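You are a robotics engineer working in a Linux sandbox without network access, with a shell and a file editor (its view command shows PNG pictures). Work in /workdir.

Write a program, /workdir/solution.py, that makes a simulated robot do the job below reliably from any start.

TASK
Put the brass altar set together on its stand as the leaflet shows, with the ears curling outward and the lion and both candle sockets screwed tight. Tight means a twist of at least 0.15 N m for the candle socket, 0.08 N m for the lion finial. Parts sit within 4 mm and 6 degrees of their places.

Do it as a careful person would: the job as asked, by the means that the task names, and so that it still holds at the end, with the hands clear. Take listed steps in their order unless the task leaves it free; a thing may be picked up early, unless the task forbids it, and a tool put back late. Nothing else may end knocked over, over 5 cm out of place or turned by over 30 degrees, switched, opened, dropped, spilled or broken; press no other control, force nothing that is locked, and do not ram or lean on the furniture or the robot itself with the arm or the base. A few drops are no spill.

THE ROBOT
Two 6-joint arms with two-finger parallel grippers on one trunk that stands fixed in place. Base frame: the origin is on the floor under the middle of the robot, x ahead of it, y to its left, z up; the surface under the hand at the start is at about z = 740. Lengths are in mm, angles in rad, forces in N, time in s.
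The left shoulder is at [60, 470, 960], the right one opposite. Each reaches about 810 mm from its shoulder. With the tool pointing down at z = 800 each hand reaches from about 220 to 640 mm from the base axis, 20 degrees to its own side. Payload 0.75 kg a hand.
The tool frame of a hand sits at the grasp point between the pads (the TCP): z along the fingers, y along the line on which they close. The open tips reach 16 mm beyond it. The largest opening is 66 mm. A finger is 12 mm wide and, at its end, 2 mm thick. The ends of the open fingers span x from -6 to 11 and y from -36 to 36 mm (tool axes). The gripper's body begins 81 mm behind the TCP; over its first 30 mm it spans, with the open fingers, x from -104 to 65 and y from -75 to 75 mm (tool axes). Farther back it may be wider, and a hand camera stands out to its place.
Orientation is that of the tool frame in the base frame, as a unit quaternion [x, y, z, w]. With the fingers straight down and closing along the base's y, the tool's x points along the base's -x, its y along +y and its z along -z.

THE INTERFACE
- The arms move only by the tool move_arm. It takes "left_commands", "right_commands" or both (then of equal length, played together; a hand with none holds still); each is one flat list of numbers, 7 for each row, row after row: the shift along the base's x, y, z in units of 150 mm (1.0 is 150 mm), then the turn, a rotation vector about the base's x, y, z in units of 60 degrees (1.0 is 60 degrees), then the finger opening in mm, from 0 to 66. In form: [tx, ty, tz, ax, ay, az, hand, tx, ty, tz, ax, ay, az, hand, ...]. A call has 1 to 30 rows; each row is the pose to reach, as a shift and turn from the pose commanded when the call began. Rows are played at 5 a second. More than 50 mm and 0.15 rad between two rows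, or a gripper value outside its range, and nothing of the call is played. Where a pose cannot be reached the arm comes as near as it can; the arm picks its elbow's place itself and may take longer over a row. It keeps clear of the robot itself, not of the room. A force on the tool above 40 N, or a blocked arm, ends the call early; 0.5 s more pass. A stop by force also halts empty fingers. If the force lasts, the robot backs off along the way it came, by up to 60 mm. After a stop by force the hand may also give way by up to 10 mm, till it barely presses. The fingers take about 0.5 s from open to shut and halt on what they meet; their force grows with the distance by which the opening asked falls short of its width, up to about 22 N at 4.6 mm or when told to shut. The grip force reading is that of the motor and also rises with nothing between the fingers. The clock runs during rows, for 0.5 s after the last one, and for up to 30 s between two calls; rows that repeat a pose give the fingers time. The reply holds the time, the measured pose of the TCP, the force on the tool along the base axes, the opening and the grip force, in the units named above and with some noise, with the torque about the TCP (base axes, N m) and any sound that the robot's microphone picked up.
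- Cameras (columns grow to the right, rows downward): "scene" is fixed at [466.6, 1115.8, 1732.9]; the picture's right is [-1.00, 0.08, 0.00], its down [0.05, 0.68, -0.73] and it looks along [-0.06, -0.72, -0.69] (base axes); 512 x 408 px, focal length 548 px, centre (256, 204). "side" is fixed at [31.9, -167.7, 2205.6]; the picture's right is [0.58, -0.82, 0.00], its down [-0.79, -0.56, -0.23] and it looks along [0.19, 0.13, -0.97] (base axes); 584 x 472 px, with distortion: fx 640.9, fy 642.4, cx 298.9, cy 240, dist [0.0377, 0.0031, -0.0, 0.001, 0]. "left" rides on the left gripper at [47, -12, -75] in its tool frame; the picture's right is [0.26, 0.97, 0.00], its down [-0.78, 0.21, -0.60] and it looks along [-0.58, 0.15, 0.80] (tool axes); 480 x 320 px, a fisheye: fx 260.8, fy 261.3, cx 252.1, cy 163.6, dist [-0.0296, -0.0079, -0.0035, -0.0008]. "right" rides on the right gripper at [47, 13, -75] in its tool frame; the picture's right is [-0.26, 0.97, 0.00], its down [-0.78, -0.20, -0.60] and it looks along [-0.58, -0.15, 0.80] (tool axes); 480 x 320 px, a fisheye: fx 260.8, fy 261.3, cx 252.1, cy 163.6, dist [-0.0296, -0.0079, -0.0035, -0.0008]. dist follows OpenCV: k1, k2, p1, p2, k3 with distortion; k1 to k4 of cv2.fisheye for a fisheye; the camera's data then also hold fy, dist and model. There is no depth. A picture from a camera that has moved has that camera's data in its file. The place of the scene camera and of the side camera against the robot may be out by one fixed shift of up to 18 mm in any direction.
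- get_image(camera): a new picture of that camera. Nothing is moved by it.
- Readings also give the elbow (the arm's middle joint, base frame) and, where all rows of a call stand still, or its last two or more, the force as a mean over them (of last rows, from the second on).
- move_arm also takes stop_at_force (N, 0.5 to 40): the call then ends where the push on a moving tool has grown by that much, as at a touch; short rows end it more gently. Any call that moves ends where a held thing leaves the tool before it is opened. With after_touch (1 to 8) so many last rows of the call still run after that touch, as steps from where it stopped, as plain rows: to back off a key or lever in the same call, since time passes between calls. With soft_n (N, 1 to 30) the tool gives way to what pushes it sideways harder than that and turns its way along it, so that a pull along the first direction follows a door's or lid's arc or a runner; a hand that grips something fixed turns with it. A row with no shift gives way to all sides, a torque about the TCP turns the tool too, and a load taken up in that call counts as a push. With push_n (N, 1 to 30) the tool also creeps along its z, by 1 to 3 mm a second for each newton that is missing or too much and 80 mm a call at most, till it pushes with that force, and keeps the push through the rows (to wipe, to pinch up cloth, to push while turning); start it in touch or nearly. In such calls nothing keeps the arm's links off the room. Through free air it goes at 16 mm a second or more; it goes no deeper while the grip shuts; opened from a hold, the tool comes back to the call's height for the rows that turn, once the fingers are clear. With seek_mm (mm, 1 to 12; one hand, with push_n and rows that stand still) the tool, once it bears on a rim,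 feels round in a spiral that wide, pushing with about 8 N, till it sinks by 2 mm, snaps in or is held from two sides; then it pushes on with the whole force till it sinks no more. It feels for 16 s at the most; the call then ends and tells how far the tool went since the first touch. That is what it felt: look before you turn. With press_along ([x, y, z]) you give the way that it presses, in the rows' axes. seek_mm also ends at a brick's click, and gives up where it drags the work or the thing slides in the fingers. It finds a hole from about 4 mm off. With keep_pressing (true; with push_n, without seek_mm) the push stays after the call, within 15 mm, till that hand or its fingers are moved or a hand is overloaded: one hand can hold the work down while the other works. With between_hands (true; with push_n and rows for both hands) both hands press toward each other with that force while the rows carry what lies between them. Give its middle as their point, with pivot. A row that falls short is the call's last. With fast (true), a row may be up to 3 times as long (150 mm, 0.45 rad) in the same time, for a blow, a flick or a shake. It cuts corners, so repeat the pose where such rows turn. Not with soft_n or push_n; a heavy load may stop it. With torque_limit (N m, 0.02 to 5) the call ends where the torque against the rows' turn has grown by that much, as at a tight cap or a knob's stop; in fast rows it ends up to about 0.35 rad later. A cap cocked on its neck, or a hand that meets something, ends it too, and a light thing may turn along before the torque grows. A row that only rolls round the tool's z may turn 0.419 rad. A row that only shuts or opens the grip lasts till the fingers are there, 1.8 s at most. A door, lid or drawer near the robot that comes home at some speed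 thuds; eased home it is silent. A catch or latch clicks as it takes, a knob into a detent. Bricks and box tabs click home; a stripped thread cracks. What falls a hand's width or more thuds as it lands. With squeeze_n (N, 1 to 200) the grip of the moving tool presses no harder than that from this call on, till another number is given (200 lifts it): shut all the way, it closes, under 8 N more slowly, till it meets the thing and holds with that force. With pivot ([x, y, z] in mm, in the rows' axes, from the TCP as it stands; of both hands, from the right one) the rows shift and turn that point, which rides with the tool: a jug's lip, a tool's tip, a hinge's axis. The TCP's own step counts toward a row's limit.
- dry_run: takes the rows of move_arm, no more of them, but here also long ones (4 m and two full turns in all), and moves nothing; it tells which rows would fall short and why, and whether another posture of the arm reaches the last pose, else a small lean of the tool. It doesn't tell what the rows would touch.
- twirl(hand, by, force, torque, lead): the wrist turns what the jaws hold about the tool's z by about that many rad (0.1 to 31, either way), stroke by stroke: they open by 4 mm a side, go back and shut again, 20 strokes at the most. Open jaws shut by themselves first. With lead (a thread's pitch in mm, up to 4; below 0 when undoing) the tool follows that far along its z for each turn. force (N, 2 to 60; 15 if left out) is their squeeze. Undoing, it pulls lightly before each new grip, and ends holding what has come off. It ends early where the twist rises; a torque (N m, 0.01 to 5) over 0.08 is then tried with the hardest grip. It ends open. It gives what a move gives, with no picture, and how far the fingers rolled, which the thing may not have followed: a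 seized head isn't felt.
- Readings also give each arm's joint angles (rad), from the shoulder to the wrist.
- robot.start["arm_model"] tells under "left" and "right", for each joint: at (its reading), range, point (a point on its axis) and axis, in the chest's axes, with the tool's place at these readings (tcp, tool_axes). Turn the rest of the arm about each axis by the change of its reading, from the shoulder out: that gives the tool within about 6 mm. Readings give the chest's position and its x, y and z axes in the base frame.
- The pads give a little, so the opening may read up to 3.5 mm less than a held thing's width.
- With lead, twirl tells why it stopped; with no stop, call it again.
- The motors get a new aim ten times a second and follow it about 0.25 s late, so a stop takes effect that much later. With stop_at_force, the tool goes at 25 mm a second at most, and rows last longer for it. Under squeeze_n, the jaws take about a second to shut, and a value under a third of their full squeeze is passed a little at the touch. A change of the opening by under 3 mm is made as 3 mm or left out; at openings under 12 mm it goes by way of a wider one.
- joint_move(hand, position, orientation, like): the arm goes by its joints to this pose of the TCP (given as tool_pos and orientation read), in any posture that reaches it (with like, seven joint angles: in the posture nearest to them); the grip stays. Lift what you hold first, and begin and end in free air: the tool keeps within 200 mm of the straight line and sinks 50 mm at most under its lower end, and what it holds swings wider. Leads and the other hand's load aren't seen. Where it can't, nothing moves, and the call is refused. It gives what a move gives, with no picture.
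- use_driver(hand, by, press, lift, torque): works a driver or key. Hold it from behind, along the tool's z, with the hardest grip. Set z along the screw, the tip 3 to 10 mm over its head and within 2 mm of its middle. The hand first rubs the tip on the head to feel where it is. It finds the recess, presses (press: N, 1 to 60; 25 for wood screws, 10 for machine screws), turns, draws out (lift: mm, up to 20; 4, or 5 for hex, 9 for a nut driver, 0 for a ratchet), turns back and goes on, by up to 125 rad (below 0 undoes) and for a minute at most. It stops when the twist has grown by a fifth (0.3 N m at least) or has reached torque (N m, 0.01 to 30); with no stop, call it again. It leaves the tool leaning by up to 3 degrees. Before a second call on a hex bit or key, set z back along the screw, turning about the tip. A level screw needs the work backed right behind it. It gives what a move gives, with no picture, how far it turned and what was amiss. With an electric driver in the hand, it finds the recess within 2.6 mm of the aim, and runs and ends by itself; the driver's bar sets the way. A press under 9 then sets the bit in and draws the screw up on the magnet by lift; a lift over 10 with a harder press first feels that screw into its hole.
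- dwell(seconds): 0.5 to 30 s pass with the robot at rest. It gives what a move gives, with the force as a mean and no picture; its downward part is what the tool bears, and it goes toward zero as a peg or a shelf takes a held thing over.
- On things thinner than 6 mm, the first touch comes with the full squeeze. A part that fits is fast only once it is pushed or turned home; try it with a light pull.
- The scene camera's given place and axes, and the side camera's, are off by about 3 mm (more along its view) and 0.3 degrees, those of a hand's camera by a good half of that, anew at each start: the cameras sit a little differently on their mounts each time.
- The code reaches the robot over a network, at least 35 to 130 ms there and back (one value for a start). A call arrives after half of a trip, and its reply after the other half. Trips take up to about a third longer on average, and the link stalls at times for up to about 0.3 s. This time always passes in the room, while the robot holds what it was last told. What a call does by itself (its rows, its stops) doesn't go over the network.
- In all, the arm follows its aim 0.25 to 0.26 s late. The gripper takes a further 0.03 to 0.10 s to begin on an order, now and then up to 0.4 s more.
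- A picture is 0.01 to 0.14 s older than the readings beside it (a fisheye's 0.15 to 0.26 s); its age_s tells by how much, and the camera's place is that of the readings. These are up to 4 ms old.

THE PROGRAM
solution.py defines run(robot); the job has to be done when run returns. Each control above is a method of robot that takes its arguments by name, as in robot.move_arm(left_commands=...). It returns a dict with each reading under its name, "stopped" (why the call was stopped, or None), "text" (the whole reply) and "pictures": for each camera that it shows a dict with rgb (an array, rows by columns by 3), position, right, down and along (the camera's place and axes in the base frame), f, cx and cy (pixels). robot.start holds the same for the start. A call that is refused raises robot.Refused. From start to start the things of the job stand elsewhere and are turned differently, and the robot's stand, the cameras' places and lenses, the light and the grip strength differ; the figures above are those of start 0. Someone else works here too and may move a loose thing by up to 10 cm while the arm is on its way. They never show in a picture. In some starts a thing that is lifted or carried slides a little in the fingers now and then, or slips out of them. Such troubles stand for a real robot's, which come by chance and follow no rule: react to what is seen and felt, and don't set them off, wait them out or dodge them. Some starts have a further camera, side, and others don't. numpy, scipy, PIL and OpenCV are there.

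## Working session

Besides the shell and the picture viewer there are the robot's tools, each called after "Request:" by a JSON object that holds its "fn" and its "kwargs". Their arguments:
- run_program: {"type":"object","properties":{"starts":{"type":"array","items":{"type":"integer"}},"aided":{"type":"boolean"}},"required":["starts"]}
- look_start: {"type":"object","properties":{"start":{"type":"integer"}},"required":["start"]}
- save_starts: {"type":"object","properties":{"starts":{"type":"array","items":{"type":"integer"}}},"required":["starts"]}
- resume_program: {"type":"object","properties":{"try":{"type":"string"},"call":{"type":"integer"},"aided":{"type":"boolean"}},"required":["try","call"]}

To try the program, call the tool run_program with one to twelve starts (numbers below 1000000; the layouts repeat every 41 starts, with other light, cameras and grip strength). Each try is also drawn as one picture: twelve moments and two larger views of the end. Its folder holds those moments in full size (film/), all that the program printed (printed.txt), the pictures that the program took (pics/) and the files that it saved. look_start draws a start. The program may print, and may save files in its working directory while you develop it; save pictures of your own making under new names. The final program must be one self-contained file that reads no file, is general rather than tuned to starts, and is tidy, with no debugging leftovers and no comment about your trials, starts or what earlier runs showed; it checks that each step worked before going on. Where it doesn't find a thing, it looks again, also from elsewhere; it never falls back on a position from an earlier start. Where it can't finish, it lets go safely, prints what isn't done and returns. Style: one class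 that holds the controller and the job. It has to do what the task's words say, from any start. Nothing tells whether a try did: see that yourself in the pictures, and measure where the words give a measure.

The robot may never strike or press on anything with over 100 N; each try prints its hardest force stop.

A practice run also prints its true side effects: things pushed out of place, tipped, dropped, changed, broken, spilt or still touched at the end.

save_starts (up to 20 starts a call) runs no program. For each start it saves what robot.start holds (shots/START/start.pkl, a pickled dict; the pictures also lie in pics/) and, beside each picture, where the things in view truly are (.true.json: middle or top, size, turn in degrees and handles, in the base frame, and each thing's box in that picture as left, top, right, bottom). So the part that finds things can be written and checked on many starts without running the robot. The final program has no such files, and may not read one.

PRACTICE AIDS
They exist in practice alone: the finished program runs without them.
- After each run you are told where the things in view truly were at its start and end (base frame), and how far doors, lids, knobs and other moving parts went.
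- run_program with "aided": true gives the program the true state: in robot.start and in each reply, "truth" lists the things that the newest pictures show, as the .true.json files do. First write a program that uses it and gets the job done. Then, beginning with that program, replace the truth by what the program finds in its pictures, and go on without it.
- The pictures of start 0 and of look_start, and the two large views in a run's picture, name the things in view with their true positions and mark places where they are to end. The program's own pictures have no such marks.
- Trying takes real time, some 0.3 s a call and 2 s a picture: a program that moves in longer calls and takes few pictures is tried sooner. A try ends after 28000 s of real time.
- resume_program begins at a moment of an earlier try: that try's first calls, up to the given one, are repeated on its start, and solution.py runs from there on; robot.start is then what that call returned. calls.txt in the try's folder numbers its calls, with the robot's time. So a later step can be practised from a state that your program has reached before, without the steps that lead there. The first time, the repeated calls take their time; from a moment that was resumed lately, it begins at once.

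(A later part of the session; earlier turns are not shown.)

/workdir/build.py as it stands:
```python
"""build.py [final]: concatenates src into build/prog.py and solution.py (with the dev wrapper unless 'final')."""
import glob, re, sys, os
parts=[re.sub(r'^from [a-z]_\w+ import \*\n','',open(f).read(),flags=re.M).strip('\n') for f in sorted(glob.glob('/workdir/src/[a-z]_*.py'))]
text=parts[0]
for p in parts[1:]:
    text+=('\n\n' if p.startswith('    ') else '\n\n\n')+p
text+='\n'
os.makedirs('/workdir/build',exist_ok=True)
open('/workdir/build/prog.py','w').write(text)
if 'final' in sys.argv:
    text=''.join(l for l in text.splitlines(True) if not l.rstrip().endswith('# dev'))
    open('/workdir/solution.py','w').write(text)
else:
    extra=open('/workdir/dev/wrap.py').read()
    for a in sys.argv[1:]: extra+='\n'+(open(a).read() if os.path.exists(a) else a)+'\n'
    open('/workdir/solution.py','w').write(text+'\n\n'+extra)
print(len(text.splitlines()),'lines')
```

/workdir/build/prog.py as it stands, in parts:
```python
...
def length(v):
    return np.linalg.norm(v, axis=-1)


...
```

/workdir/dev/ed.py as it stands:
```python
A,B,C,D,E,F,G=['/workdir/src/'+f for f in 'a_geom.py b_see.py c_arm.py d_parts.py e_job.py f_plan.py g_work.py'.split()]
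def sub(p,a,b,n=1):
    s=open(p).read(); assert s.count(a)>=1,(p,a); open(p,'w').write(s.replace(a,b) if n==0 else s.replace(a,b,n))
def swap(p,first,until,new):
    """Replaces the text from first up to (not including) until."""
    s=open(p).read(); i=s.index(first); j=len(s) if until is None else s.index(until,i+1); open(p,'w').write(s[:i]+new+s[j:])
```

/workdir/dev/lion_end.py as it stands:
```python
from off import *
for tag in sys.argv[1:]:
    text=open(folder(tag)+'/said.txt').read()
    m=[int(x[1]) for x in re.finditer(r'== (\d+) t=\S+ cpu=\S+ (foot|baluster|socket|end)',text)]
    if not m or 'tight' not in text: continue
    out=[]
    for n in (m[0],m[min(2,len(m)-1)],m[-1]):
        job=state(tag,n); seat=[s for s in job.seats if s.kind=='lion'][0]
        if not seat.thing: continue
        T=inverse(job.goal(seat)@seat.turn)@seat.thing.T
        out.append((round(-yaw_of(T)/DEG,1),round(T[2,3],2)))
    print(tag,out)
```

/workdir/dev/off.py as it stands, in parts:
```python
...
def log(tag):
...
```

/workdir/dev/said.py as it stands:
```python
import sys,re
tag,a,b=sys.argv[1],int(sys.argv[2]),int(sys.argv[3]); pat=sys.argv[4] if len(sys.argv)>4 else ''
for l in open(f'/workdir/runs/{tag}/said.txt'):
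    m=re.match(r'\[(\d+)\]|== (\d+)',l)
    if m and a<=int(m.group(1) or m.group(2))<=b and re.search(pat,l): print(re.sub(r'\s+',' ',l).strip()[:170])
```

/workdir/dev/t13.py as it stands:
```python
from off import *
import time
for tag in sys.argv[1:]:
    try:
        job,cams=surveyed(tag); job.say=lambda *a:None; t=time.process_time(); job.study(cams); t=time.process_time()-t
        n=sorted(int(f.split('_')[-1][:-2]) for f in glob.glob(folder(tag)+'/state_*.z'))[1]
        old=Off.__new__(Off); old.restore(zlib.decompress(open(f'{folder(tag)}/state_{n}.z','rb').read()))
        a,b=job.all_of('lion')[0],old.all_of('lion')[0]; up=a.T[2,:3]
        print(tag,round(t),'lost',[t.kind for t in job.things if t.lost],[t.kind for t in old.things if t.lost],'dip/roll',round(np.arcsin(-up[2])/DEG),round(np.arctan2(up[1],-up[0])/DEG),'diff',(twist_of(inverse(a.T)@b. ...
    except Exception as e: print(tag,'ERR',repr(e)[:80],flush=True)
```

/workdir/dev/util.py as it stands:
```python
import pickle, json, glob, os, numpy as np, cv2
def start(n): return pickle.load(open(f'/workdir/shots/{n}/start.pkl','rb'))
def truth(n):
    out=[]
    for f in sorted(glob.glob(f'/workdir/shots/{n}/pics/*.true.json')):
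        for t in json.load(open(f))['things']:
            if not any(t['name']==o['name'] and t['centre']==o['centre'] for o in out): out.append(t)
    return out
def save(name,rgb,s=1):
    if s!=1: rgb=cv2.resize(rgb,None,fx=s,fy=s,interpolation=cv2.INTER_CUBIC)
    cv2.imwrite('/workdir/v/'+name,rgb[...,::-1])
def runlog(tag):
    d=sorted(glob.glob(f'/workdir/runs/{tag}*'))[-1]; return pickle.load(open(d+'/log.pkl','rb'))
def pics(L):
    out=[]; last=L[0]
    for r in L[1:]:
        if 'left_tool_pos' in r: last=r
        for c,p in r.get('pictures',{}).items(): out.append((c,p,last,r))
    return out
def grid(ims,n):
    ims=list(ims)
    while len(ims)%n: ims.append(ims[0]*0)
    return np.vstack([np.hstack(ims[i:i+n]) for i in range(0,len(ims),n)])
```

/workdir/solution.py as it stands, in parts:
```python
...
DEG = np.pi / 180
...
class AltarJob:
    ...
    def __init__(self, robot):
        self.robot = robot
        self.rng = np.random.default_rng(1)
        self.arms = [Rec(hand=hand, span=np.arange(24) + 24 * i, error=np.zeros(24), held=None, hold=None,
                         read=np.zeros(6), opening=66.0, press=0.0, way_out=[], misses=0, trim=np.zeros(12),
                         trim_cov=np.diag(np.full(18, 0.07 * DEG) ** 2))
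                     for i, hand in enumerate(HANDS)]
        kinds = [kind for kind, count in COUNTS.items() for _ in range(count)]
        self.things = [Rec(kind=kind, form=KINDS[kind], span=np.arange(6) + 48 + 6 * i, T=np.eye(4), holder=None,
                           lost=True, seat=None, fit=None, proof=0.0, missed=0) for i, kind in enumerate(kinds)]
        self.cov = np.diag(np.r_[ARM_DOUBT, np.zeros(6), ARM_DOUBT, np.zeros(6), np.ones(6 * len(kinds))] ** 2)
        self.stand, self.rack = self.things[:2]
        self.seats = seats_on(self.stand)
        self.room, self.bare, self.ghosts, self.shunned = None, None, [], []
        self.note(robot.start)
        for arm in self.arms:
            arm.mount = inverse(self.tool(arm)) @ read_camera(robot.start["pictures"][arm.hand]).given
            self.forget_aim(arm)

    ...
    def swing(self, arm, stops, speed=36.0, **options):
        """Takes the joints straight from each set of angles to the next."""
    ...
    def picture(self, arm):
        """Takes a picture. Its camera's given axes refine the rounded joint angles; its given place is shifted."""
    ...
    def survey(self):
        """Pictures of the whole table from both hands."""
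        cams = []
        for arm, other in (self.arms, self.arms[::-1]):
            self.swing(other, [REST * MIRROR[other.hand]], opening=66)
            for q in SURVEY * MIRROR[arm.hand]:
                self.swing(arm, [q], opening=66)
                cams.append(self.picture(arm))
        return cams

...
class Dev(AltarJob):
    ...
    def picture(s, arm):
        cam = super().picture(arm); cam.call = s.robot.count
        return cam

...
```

```bash
cd /workdir/dev; export OMP_NUM_THREADS=1; python lion_end.py $(ls ../runs | grep "^037_\|^035_\|^033_"); python - <<'E'
from off import *
L=log('037_start86'); out=[]
for n in sorted(L[1]):
    if n>=369:
        e=[t for t in L[1][n][3] if t[0]=='lion']
        if e and e[0][3] is not None: out.append((round(length(e[0][2][:3,3])),n,round(e[0][3],2)))
print(sorted(out)[:14])
E
```

```text
033_start116 [(np.float64(2.3), np.float64(-0.66)), (np.float64(2.4), np.float64(-0.76)), (np.float64(2.5), np.float64(-0.81))]
033_start132 [(np.float64(3.8), np.float64(-0.52)), (np.float64(4.3), np.float64(-0.67)), (np.float64(4.5), np.float64(-0.56))]
033_start50 [(np.float64(5.0), np.float64(-0.59)), (np.float64(4.0), np.float64(-0.5)), (np.float64(2.4), np.float64(-0.49))]
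033_start71 [(np.float64(1.8), np.float64(-0.47)), (np.float64(4.0), np.float64(-0.72)), (np.float64(2.2), np.float64(-0.82))]
033_start81 [(np.float64(3.1), np.float64(0.41)), (np.float64(2.4), np.float64(-0.13)), (np.float64(1.6), np.float64(-0.81))]
033_start83 [(np.float64(5.6), np.float64(-0.88)), (np.float64(4.3), np.float64(-0.68)), (np.float64(2.6), np.float64(-0.75))]
033_start91 [(np.float64(4.2), np.float64(-0.57)), (np.float64(3.5), np.float64(-0.67)), (np.float64(1.7), np.float64(-0.7))]
033_start97 [(np.float64(4.3), np.float64(-0.63)), (np.float64(2.7), np.float64(-0.81)), (np.float64(2.8), np.float64(-0.85))]
035_start63 [(np.float64(3.5), np.float64(1.08)), (np.float64(4.0), np.float64(-0.44)), (np.float64(3.0), np.float64(-0.57))]
035_start64 [(np.float64(4.1), np.float64(-0.33)), (np.float64(3.7), np.float64(-0.57)), (np.float64(1.5), np.float64(-0.57))]
035_start65 [(np.float64(2.9), np.float64(0.21)), (np.float64(1.7), np.float64(-0.45)), (np.float64(0.5), np.float64(-0.8))]
035_start66 [(np.float64(2.7), np.float64(0.16)), (np.float64(2.6), np.float64(-0.77)), (np.float64(0.9), np.float64(-0.75))]
035_start68 [(np.float64(4.1), np.float64(-0.46)), (np.float64(3.7), np.float64(-0.72)), (np.float64(2.2), np.float64(-0.62))]
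035_start69 [(np.float64(3.4), np.float64(0.5)), (np.float64(2.5), np.float64(-0.13)), (np.float64(2.0), np.float64(-0.86))]
035_start70 [(np.float64(2.3), np.float64(-0.4)), (np.float64(2.6), np.float64(-0.86)), (np.float64(1.0), np.float64(-0.68))]
035_start72 [(np.float64(3.6), np.float64(-0.62)), (np.float64(2.9), np.float64(-0.67)), (np.float64(0.8), np.float64(-0.7))]
035_start74 [(np.float64(3.2), np.float64(-0.57)), (np.float64(2.9), np.float64(-0.98)), (np.float64(1.4), np.float64(-0.77))]
035_start76 [(np.float64(1.2), np.float64(0.06)), (np.float64(0.9), np.float64(-0.61)), (np.float64(0.0), np.float64(-0.73))]
037_start67 [(np.float64(3.2), np.float64(0.08)), (np.float64(4.2), np.float64(-0.38)), (np.float64(1.9), np.float64(-0.9))]
037_start68 [(np.float64(3.2), np.float64(-0.94)), (np.float64(2.5), np.float64(-0.99)), (np.float64(0.8), np.float64(-0.82))]
037_start73 [(np.float64(4.0), np.float64(0.14)), (np.float64(2.1), np.float64(-0.35)), (np.float64(0.2), np.float64(-0.54))]
037_start77 [(np.float64(2.6), np.float64(0.35)), (np.float64(0.3), np.float64(-0.55)), (np.float64(-1.3), np.float64(-0.73))]
037_start79 [(np.float64(2.8), np.float64(0.47)), (np.float64(2.6), np.float64(-0.15)), (np.float64(1.4), np.float64(-0.61))]
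037_start80 [(np.float64(3.8), np.float64(-0.27)), (np.float64(3.6), np.float64(-0.89)), (np.float64(2.2), np.float64(-0.84))]
037_start82 [(np.float64(0.6), np.float64(0.25)), (np.float64(0.7), np.float64(-0.53)), (np.float64(0.5), np.float64(-0.69))]
037_start84 [(np.float64(-2.8), np.float64(0.11)), (np.float64(-2.4), np.float64(-0.39)), (np.float64(-4.1), np.float64(-0.71))]
037_start85 [(np.float64(3.0), np.float64(-0.13)), (np.float64(2.5), np.float64(-0.22)), (np.float64(2.2), np.float64(-0.52))]
037_start86 [(np.float64(18.5), np.float64(0.91)), (np.float64(18.6), np.float64(0.14)), (np.float64(16.9), np.float64(-0.46))]
037_start87 [(np.float64(3.0), np.float64(-0.35)), (np.float64(2.3), np.float64(-0.69)), (np.float64(0.5), np.float64(-0.65))]
037_start88 [(np.float64(1.5), np.float64(0.38)), (np.float64(1.5), np.float64(0.07)), (np.float64(-0.1), np.float64(-0.71))]
[(105, 369, np.float64(0.54)), (135, 867, np.float64(0.61)), (166, 384, np.float64(0.8)), (173, 472, np.float64(0.67)), (173, 474, np.float64(0.65)), (176, 522, np.float64(0.65)), (177, 423, np.float64(0.23)), (177, 425, np.float64(0.26)), (177, 524, np.float64(0.6)), (182, 712, np.float64(0.64)), (182, 714, np.float64(0.55)), (182, 718, np.float64(0.65)), (183, 676, np.float64(0.81)), (185, 421, np.float64(0.23))]
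```

```bash
cd /workdir/dev; export OMP_NUM_THREADS=1; python said.py 037_start80 135 215 | grep -v hover | cut -c1-125 | head -36; echo; python said.py 037_start87 150 185 | grep -v hover| cut -c1-125 | head -16; echo; python said.py 037_start88 280 310 | cut -c1-125 | head -16
```

```text
[136] near lid 0.93 0.79 moved [-0.01 0. -0.4 -0.48 0.08 0. ]
[138] at 0.43 0.6 off [ 0.31 -0.09 0.17 -0.29 -0.3 -0.89]
[139] gap 4.8 of 4 moved [ 0.12 -0.05 0.13]
[141] held 0.82 in hand [-1.18 -1.18 -0.08 0.63 -0.95 -0.21] gap 4.8
[142] stopped: stopped in row 6 (right hand): the held thing left the tool; the commanded pose is now the
[143] SETBACK the lid slipped out of the fingers
== 144 t=312 cpu=50 lid
[150] found lid [ 352.55 -155.08 739.99] lean 0
== 150 t=325 cpu=51 lid
[150] leg lid right cost 2.64 pitch 30.0 width 4
[153] near lid 1.07 0.79 moved [-0. -0.01 -1.04 -0.27 0.35 -0.01]
[155] at 0.51 0.63 off [ 0.19 -0.06 0.1 0.01 -1.12 0.12]
[157] gap 4.8 of 4 moved [0.03 0.55 0.14]
[159] held 0.83 in hand [-1.09 -0.96 -0.4 0.71 -1.07 0.57] gap 4.8
[166] view 0.66 0.27 251.0 cos -0.16 changed [0.19 0.05 0.19]
[170] lowered off [ 0.47 0.1 -0.25] lean 0.8 press 0.0 F [-3.04 -4.29 2.55] proof 0.59
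[174] left off [ 0.06 0.04 0.81 -0.01 1.05 0.06] proof 1.08
== 174 t=372 cpu=54 lion
[174] leg lion right cost 6.5 pitch 110.0 width 52 relay
[177] near lion 0.69 0.81 moved [ 0.03 0.26 -0.28 0.11 0.03 -0.03]
[179] at 0.62 0.76 off [ 0.01 -0.38 0.3 0.33 -0.49 -0.58]
[180] gap 30.7 of 52 moved [0.25 0.46 1.64]
[181] stopped: stopped in row 6 (right hand): the held thing left the tool; the commanded pose is now the
[182] SETBACK the lion slipped out of the fingers
== 183 t=394 cpu=58 lion
[191] found lion [266.23 21.49 755.72] lean 98
== 191 t=416 cpu=60 lion
[191] leg lion right cost 6.15 pitch 106.0 width 52 relay
[194] near lion 0.61 0.8 moved [-0.38 0.57 -1.13 0.13 -0.38 -0.4 ]
[197] at 0.38 0.64 off [-0.37 0.06 -0.52 0.6 -0.17 0.12]
[198] gap 40.6 of 52 moved [-0.56 0.13 0.38]
[200] held 0.56 in hand [ 0.27 -5.05 0.96 3.47 0.69 -0.85] gap 40.3
[208] lowered off [-0.2 0.77 -1.99] lean 97.1 press 0.0 F [ 0.21 -0.18 3.9 ] proof -0.15
[211] left off [ 0.54 -1.71 1.35 -0.17 -3.98 0.83] proof -0.09
[211] lost lion [ 354.73 -165.05 752.24]
== 211 t=458 cpu=66 lion

[151] near lid 1.03 0.74 moved [ 0.56 0.36 -1.11 0.18 -0.27 -0.37]
[153] at 0.46 0.54 off [-0.4 -0.13 -0.35 -1.36 -0.67 0.12]
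[155] gap 56.1 of 56 moved [ 0.24 0.41 -0.12]
[157] held 0.5 in hand [ 0.34 -1.5 -0.58 0.3 0.19 -1.63] gap 56.1
[158] stopped: stopped in row 5 (left hand): the held thing left the tool; the commanded pose is now the
[159] SETBACK the lid slipped out of the fingers
== 160 t=336 cpu=52 lid
[167] found lid [359.72 26.06 739.99] lean 0
== 167 t=355 cpu=53 lid
[167] leg lid left cost 0.83 pitch 15.0 width 56
[169] near lid 1.05 0.73 moved [-0. 0. -0.09 0.04 0.09 0.02]
[171] at 0.54 0.53 off [-0.04 -0.02 0.02 -1.1 0.04 0.2 ]
[173] gap 56.1 of 56 moved [ 0.27 0.2 -0.35]
[175] held 0.48 in hand [ 0.29 -1.69 -0.64 0.8 0.14 -2.09] gap 56.1
[181] view 0.3 0.29 256.0 cos 0.13 changed [ 0.14 -0.6 0.78]

[282] tight total 2210 off [0.38 0.08 0.38] yaw 87 left -1.5
== 282 t=663 cpu=67 foot
[282] leg foot left cost 0.04 pitch 15.0 width 6
[284] near foot 0.62 0.91 moved [-0.01 -0. 0. 0.46 -0.21 -0. ]
[286] at 0.66 0.83 off [ 0.01 0.47 0.03 2.08 -0.6 0.89]
[289] gap 5.5 of 6 moved [-1.32 -0.51 -0.09]
[291] held 0.09 in hand [-0.74 -2.13 0.08 3.63 -1.61 -1.77] gap 5.5
[291] SETBACK the foot slid through the fingers
== 293 t=684 cpu=68 foot
[293] leg foot left cost 0.1 pitch 0.0 width 6
[295] near foot 0.66 0.81 moved [ 0.07 -0.04 -0. -0.23 -0.47 -0. ]
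[297] at 0.62 0.82 off [ 0.12 0.06 -0.02 0.25 0.28 0.93]
[300] gap 5.5 of 6 moved [-0.2 -0.21 0.4 ]
[302] held 0.56 in hand [ 0.05 0.53 0.02 -1.11 0.19 1.38] gap 5.5
[309] view 0.55 0.17 246.0 cos 0.29 changed [ 0.01 -0.17 -0.81]
```

```bash
cd /workdir; sed -n 1,60p src/a_geom.py; grep -n "SURVEY\|REST =" src/*.py | head
```

```text
"""Puts the brass altar set together on its stand.

The hand cameras find the parts by their outlines. Every picture also goes into one Kalman filter that holds the
parts' poses and the errors of both arms, so that a held part can be brought to its seat within a millimetre.
Lengths are in mm and angles in rad. A twist is three turns followed by three shifts.
"""
import contextlib
import itertools
from types import SimpleNamespace as Rec

import cv2
import numpy as np
from scipy import ndimage
from scipy.linalg import block_diag
from scipy.spatial.distance import cdist
from scipy.spatial.transform import Rotation

DEG = np.pi / 180
UP = np.array([0.0, 0.0, 1.0])
TABLE_Z = 740.0
HANDS = ("left", "right")


# ---------------------------------------------------------------- poses and cameras

def length(v):
    return np.linalg.norm(v, axis=-1)


def unit(v):
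    return v / (length(v)[..., None] + 1e-12)


def cross(a, b):
    return np.stack([a[..., 1] * b[..., 2] - a[..., 2] * b[..., 1], a[..., 2] * b[..., 0] - a[..., 0] * b[..., 2],
                     a[..., 0] * b[..., 1] - a[..., 1] * b[..., 0]], -1)


def pose(shift=(0, 0, 0), turn=(0, 0, 0)):
    """4 x 4 poses from shifts and rotation vectors."""
    shift, turn = np.broadcast_arrays(np.asarray(shift, float), np.asarray(turn, float))
    T = np.zeros(shift.shape[:-1] + (4, 4))
    T[..., :3, :3] = Rotation.from_rotvec(np.array(turn).reshape(-1, 3)).as_matrix().reshape(shift.shape + (3,))
    T[..., :3, 3], T[..., 3, 3] = shift, 1
    return T


def at(x=0.0, y=0.0, z=0.0, yaw=0.0):
    x, y, z, yaw = np.broadcast_arrays(x, y, z, yaw)
    return pose(np.stack([x, y, z], -1), yaw[..., None] * UP)


def nudge(twist):
    return pose(twist[..., 3:], twist[..., :3])


def twist_of(T):
    turn = Rotation.from_matrix(T[..., :3, :3].reshape(-1, 3, 3)).as_rotvec()
    return np.concatenate([turn.reshape(T.shape[:-2] + (3,)), T[..., :3, 3]], -1)

src/c_arm.py:36:SURVEY = np.array([(-30, 10, 100, 40, 115, -15), (-5, -5, 110, 20, 85, -10), (-5, 20, 70, 5, 115, -65),
src/c_arm.py:39:REST = np.array([-10, -48, 118, 0, 100, 0]) * DEG
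src/g_work.py:8:            for q in SURVEY * MIRROR[arm.hand]:
src/g_work.py:99:            for q in SURVEY * MIRROR[arm.hand]:
```

```bash
cd /workdir/dev; export OMP_NUM_THREADS=1; python - <<'E'
from ed import *
sub(G,'''        """Pictures of the whole table from both hands."""
        cams = []
''','''        """Pictures of the whole table from both hands. Each further survey takes them from a little elsewhere."""
        cams, aside = [], self.rng.uniform(-4, 4, 6) * DEG * self.surveyed
        self.surveyed = True
''')
sub(G,'''                self.swing(arm, [q], opening=66)
                cams.append(self.picture(arm))''','''                self.swing(arm, [q + aside], opening=66)
                cams.append(self.picture(arm))''')
sub(E,"self.room, self.bare, self.ghosts, self.shunned = None, None, [], []","self.surveyed, self.room, self.bare, self.ghosts, self.shunned = False, None, None, [], []")
E
cd ..; python build.py final; awk 'length>120' solution.py | wc -l; grep -n "dev\b\|self.say\|self.mark\|open(\|pickle\|truth\|TODO\|trial\|start [0-9]\|run [0-9]" solution.py; grep -c "^class " solution.py; python -m pyflakes solution.py 2>&1 | head; python - <<'E'
import ast,re
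src=open('/workdir/solution.py').read(); tree=ast.parse(src)
names=[n.name for n in ast.walk(tree) if isinstance(n,ast.FunctionDef)]+[t.id for n in tree.body if isinstance(n,ast.Assign) for tt in n.targets for t in ast.walk(tt) if isinstance(t,ast.Name)]
print('unused',[n for n in names if len(re.findall(r'\b'+n+r'\b',src))<2])
for f in ast.walk(tree):
    if isinstance(f,ast.FunctionDef):
        st={n.id for n in ast.walk(f) if isinstance(n,ast.Name) and isinstance(n.ctx,ast.Store)}|{a.arg for a in f.args.args}; ld={n.id for n in ast.walk(f) if isinstance(n,ast.Name) and isinstance(n.ctx,ast.Load)}
        u=st-ld-{'_','self'}
        if u: print(f.name,u)
E
cd dev; python t13.py 037_start82; diff ../old/solution032.py ../solution.py | grep -c '^[<>]'
```

```text
2233 lines
0
1
python3.13: No module named pyflakes
unused ['__init__', 'OTHER']
037_start82 27 lost [] [] dip/roll 8 93 diff [-0.1 -0.  -0.8 -0.1  0.  -0.2]
65
```

```bash
cd /workdir; sed -n 1,141p src/c_arm.py | sed -n 1,60p; grep -n "#" solution.py | grep -v "# ------" | cut -c1-150
```

```text
from a_geom import *


# ---------------------------------------------------------------- the arms

SHOULDER = {"left": at(60, 470, 960), "right": at(60, -470, 960)}
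SENSE = {"left": np.array([-1, 1, 1, -1, 1, -1]), "right": np.ones(6)}  # makes both arms' joints turn alike
JOINTS = [0, 1, 3, 4, 5, 6]  # the readings that belong to a joint
LINKS = np.array([(0, 0, 0), (0, 0, 0), (59.55, 0, 300), (0, 0, 200), (0, 0, 100), (0, 0, 199.7)])
AXES = [2, 1, 1, 2, 1, 2]
LOWER = np.array([-3.054, -1.815, 0.2, -3.054, -1.832, -3.054])
UPPER = np.array([3.054, 1.221, 3.106, 3.054, 2.199, 3.054])
ROOMY = np.array([(-160, -90, 34, -160, 12, -165), (160, 66, 160, 160, 116, 165)]) * DEG  # for the ways between
MARGINS = np.array([[(5, 5, 12, 5, 5, 5), (20, 20, 36, 25, 20, 25)],  # the least and the easy way to each range's ends
                    [(5, 0.8, 20, 5, 3, 5), (20, 7, 35, 25, 15, 25)]]) * DEG
MASSES = [(1, 0.79, (21, 0, 227)), (2, 0.32, (0, 0, 106)), (3, 0.41, (0, 0, 51)), (4, 0.12, (-11, 0, 47)),
          (5, 0.59, (-23, 0, -91))]  # link, kg, centre
SAG = np.array([0, 0.165, 0.17, 0.55, 0.39, 0.1]) * DEG  # how far a joint gives for each N m
LIFTING, LOWERING, DRAGGING = 11.8, 13.6, 15.0  # N m of weight with which the shoulder's motor can do each
DOWN = pose(turn=(0, np.pi, 0))

# Balls (x, y, z, radius) round the gripper, a finger with its pad at y = 0, and the links.
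GRIPPER_BALLS = np.array(
    [(x, y, -97, 21) for x in (-14, 10) for y in range(-56, 57, 28)]
    + [(x, y, z, 19) for x in (-88, -64, -42) for y in (-9, 9) for z in (-98, -120)]
    + [(x, y, z, 14) for x, z in ((34, -85), (52, -83)) for y in (-14, 14)]
    + [(0, 0, z, 40) for z in (-135, -165, -200)], float)
FINGER_BALLS = np.array(
    [(x, 1.2, 14.5, 1.7) for x in (0, 4, 8)] + [(x, 3, 7, 3.2) for x in (-2, 8)] + [(x, 5, -2, 4.5) for x in (-4, 9)]
    + [(x, 8.5, -14, 6.5) for x in (-6, 9)] + [(x, 13, -30, 9) for x in (-9, 10)]
    + [(x, 16, -49, 12) for x in (-11, 4, 19)] + [(x, 18, -68, 12) for x in (-5, 7)], float)
LINK_BALLS = [(1, np.array([(0, 0, 150, 45), (0, 0, 220, 45), (20, 0, 290, 50)], float)),
              (2, np.array([(0, 0, z, 36) for z in range(0, 300, 40)], float))]

# Joint angles of the right arm; the left arm's are their mirror image.
SURVEY = np.array([(-30, 10, 100, 40, 115, -15), (-5, -5, 110, 20, 85, -10), (-5, 20, 70, 5, 115, -65),
                   (10, 25, 65, 0, 100, -65), (5, -25, 125, -10, 70, -60), (50, -35, 130, -40, 75, -55),
                   (60, 25, 70, 5, 85, 45), (45, 20, 80, 30, 70, 55), (45, -10, 115, 15, 70, 35)]) * DEG
REST = np.array([-10, -48, 118, 0, 100, 0]) * DEG
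MIRROR = {"left": np.array([-1, 1, 1, -1, 1, -1]), "right": np.ones(6)}


def frames(base, q):
    """The six links' poses for joint angles (or rows of them); the last is the tool's."""
    out, T = [], base
    for offset, axis, angle in zip(LINKS, AXES, np.moveaxis(np.asarray(q, float), -1, 0)):
        step = np.zeros(angle.shape + (4, 4))
        i, j = (axis + 1) % 3, (axis + 2) % 3
        step[..., i, i] = step[..., j, j] = np.cos(angle)
        step[..., j, i], step[..., i, j] = np.sin(angle), -np.sin(angle)
        step[..., axis, axis], step[..., :3, 3], step[..., 3, 3] = 1, offset, 1
        T = T @ step
        out.append(T)
    return out


def joints_for(T, flip):
    """Joint angles for tool poses in the shoulder's frame, with the wrist bent one way (1) or the other (-1)."""
    wrist = T[..., :3, 3] - LINKS[5, 2] * T[..., :3, 2]
    upper, fore, crook = length(LINKS[2]), LINKS[3, 2] + LINKS[4, 2], np.arctan2(LINKS[2, 0], LINKS[2, 2])
252:    sure = np.clip((bright - 15) / 35, 0.2, 1)  # the hue of a dark pixel is mostly grain
405:SENSE = {"left": np.array([-1, 1, 1, -1, 1, -1]), "right": np.ones(6)}  # makes both arms' joints turn alike
406:JOINTS = [0, 1, 3, 4, 5, 6]  # the readings that belong to a joint
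411:ROOMY = np.array([(-160, -90, 34, -160, 12, -165), (160, 66, 160, 160, 116, 165)]) * DEG  # for the ways between
412:MARGINS = np.array([[(5, 5, 12, 5, 5, 5), (20, 20, 36, 25, 20, 25)],  # the least and the easy way to each range's ends
415:          (5, 0.59, (-23, 0, -91))]  # link, kg, centre
416:SAG = np.array([0, 0.165, 0.17, 0.55, 0.39, 0.1]) * DEG  # how far a joint gives for each N m
417:LIFTING, LOWERING, DRAGGING = 11.8, 13.6, 15.0  # N m of weight with which the shoulder's motor can do each
420:# Balls (x, y, z, radius) round the gripper, a finger with its pad at y = 0, and the links.
433:# Joint angles of the right arm; the left arm's are their mirror image.
716:                  spread(0.25, (1.5, 1.5, 2.8))]  # joints' zeros, the shoulder's mount, the camera's mount
717:ROUNDING = 0.032 * DEG  # of the joints' readings
721:TRIES = 18  # steps and setbacks for one part
722:HEAVY = 0.2  # kg
723:LOST_MOTION = 12 * DEG  # by which a screwed part may lag the hand in one stroke
725:SLIDE = spread((2, 15, 3), (7, 0.7, 7))  # how far a thing may shift between the pads
1024:            worth = np.minimum(1, (60 + 0.1 * fellows) / (fellows + 1))  # the points of one body share their errors
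```

```bash
cd /workdir; cp solution.py old/solution038.py; rm -rf old/src038; cp -r src old/src038; md5sum solution.py
```

```text
6e62727f62e4c37723a2f4cd6a20356e  solution.py
```

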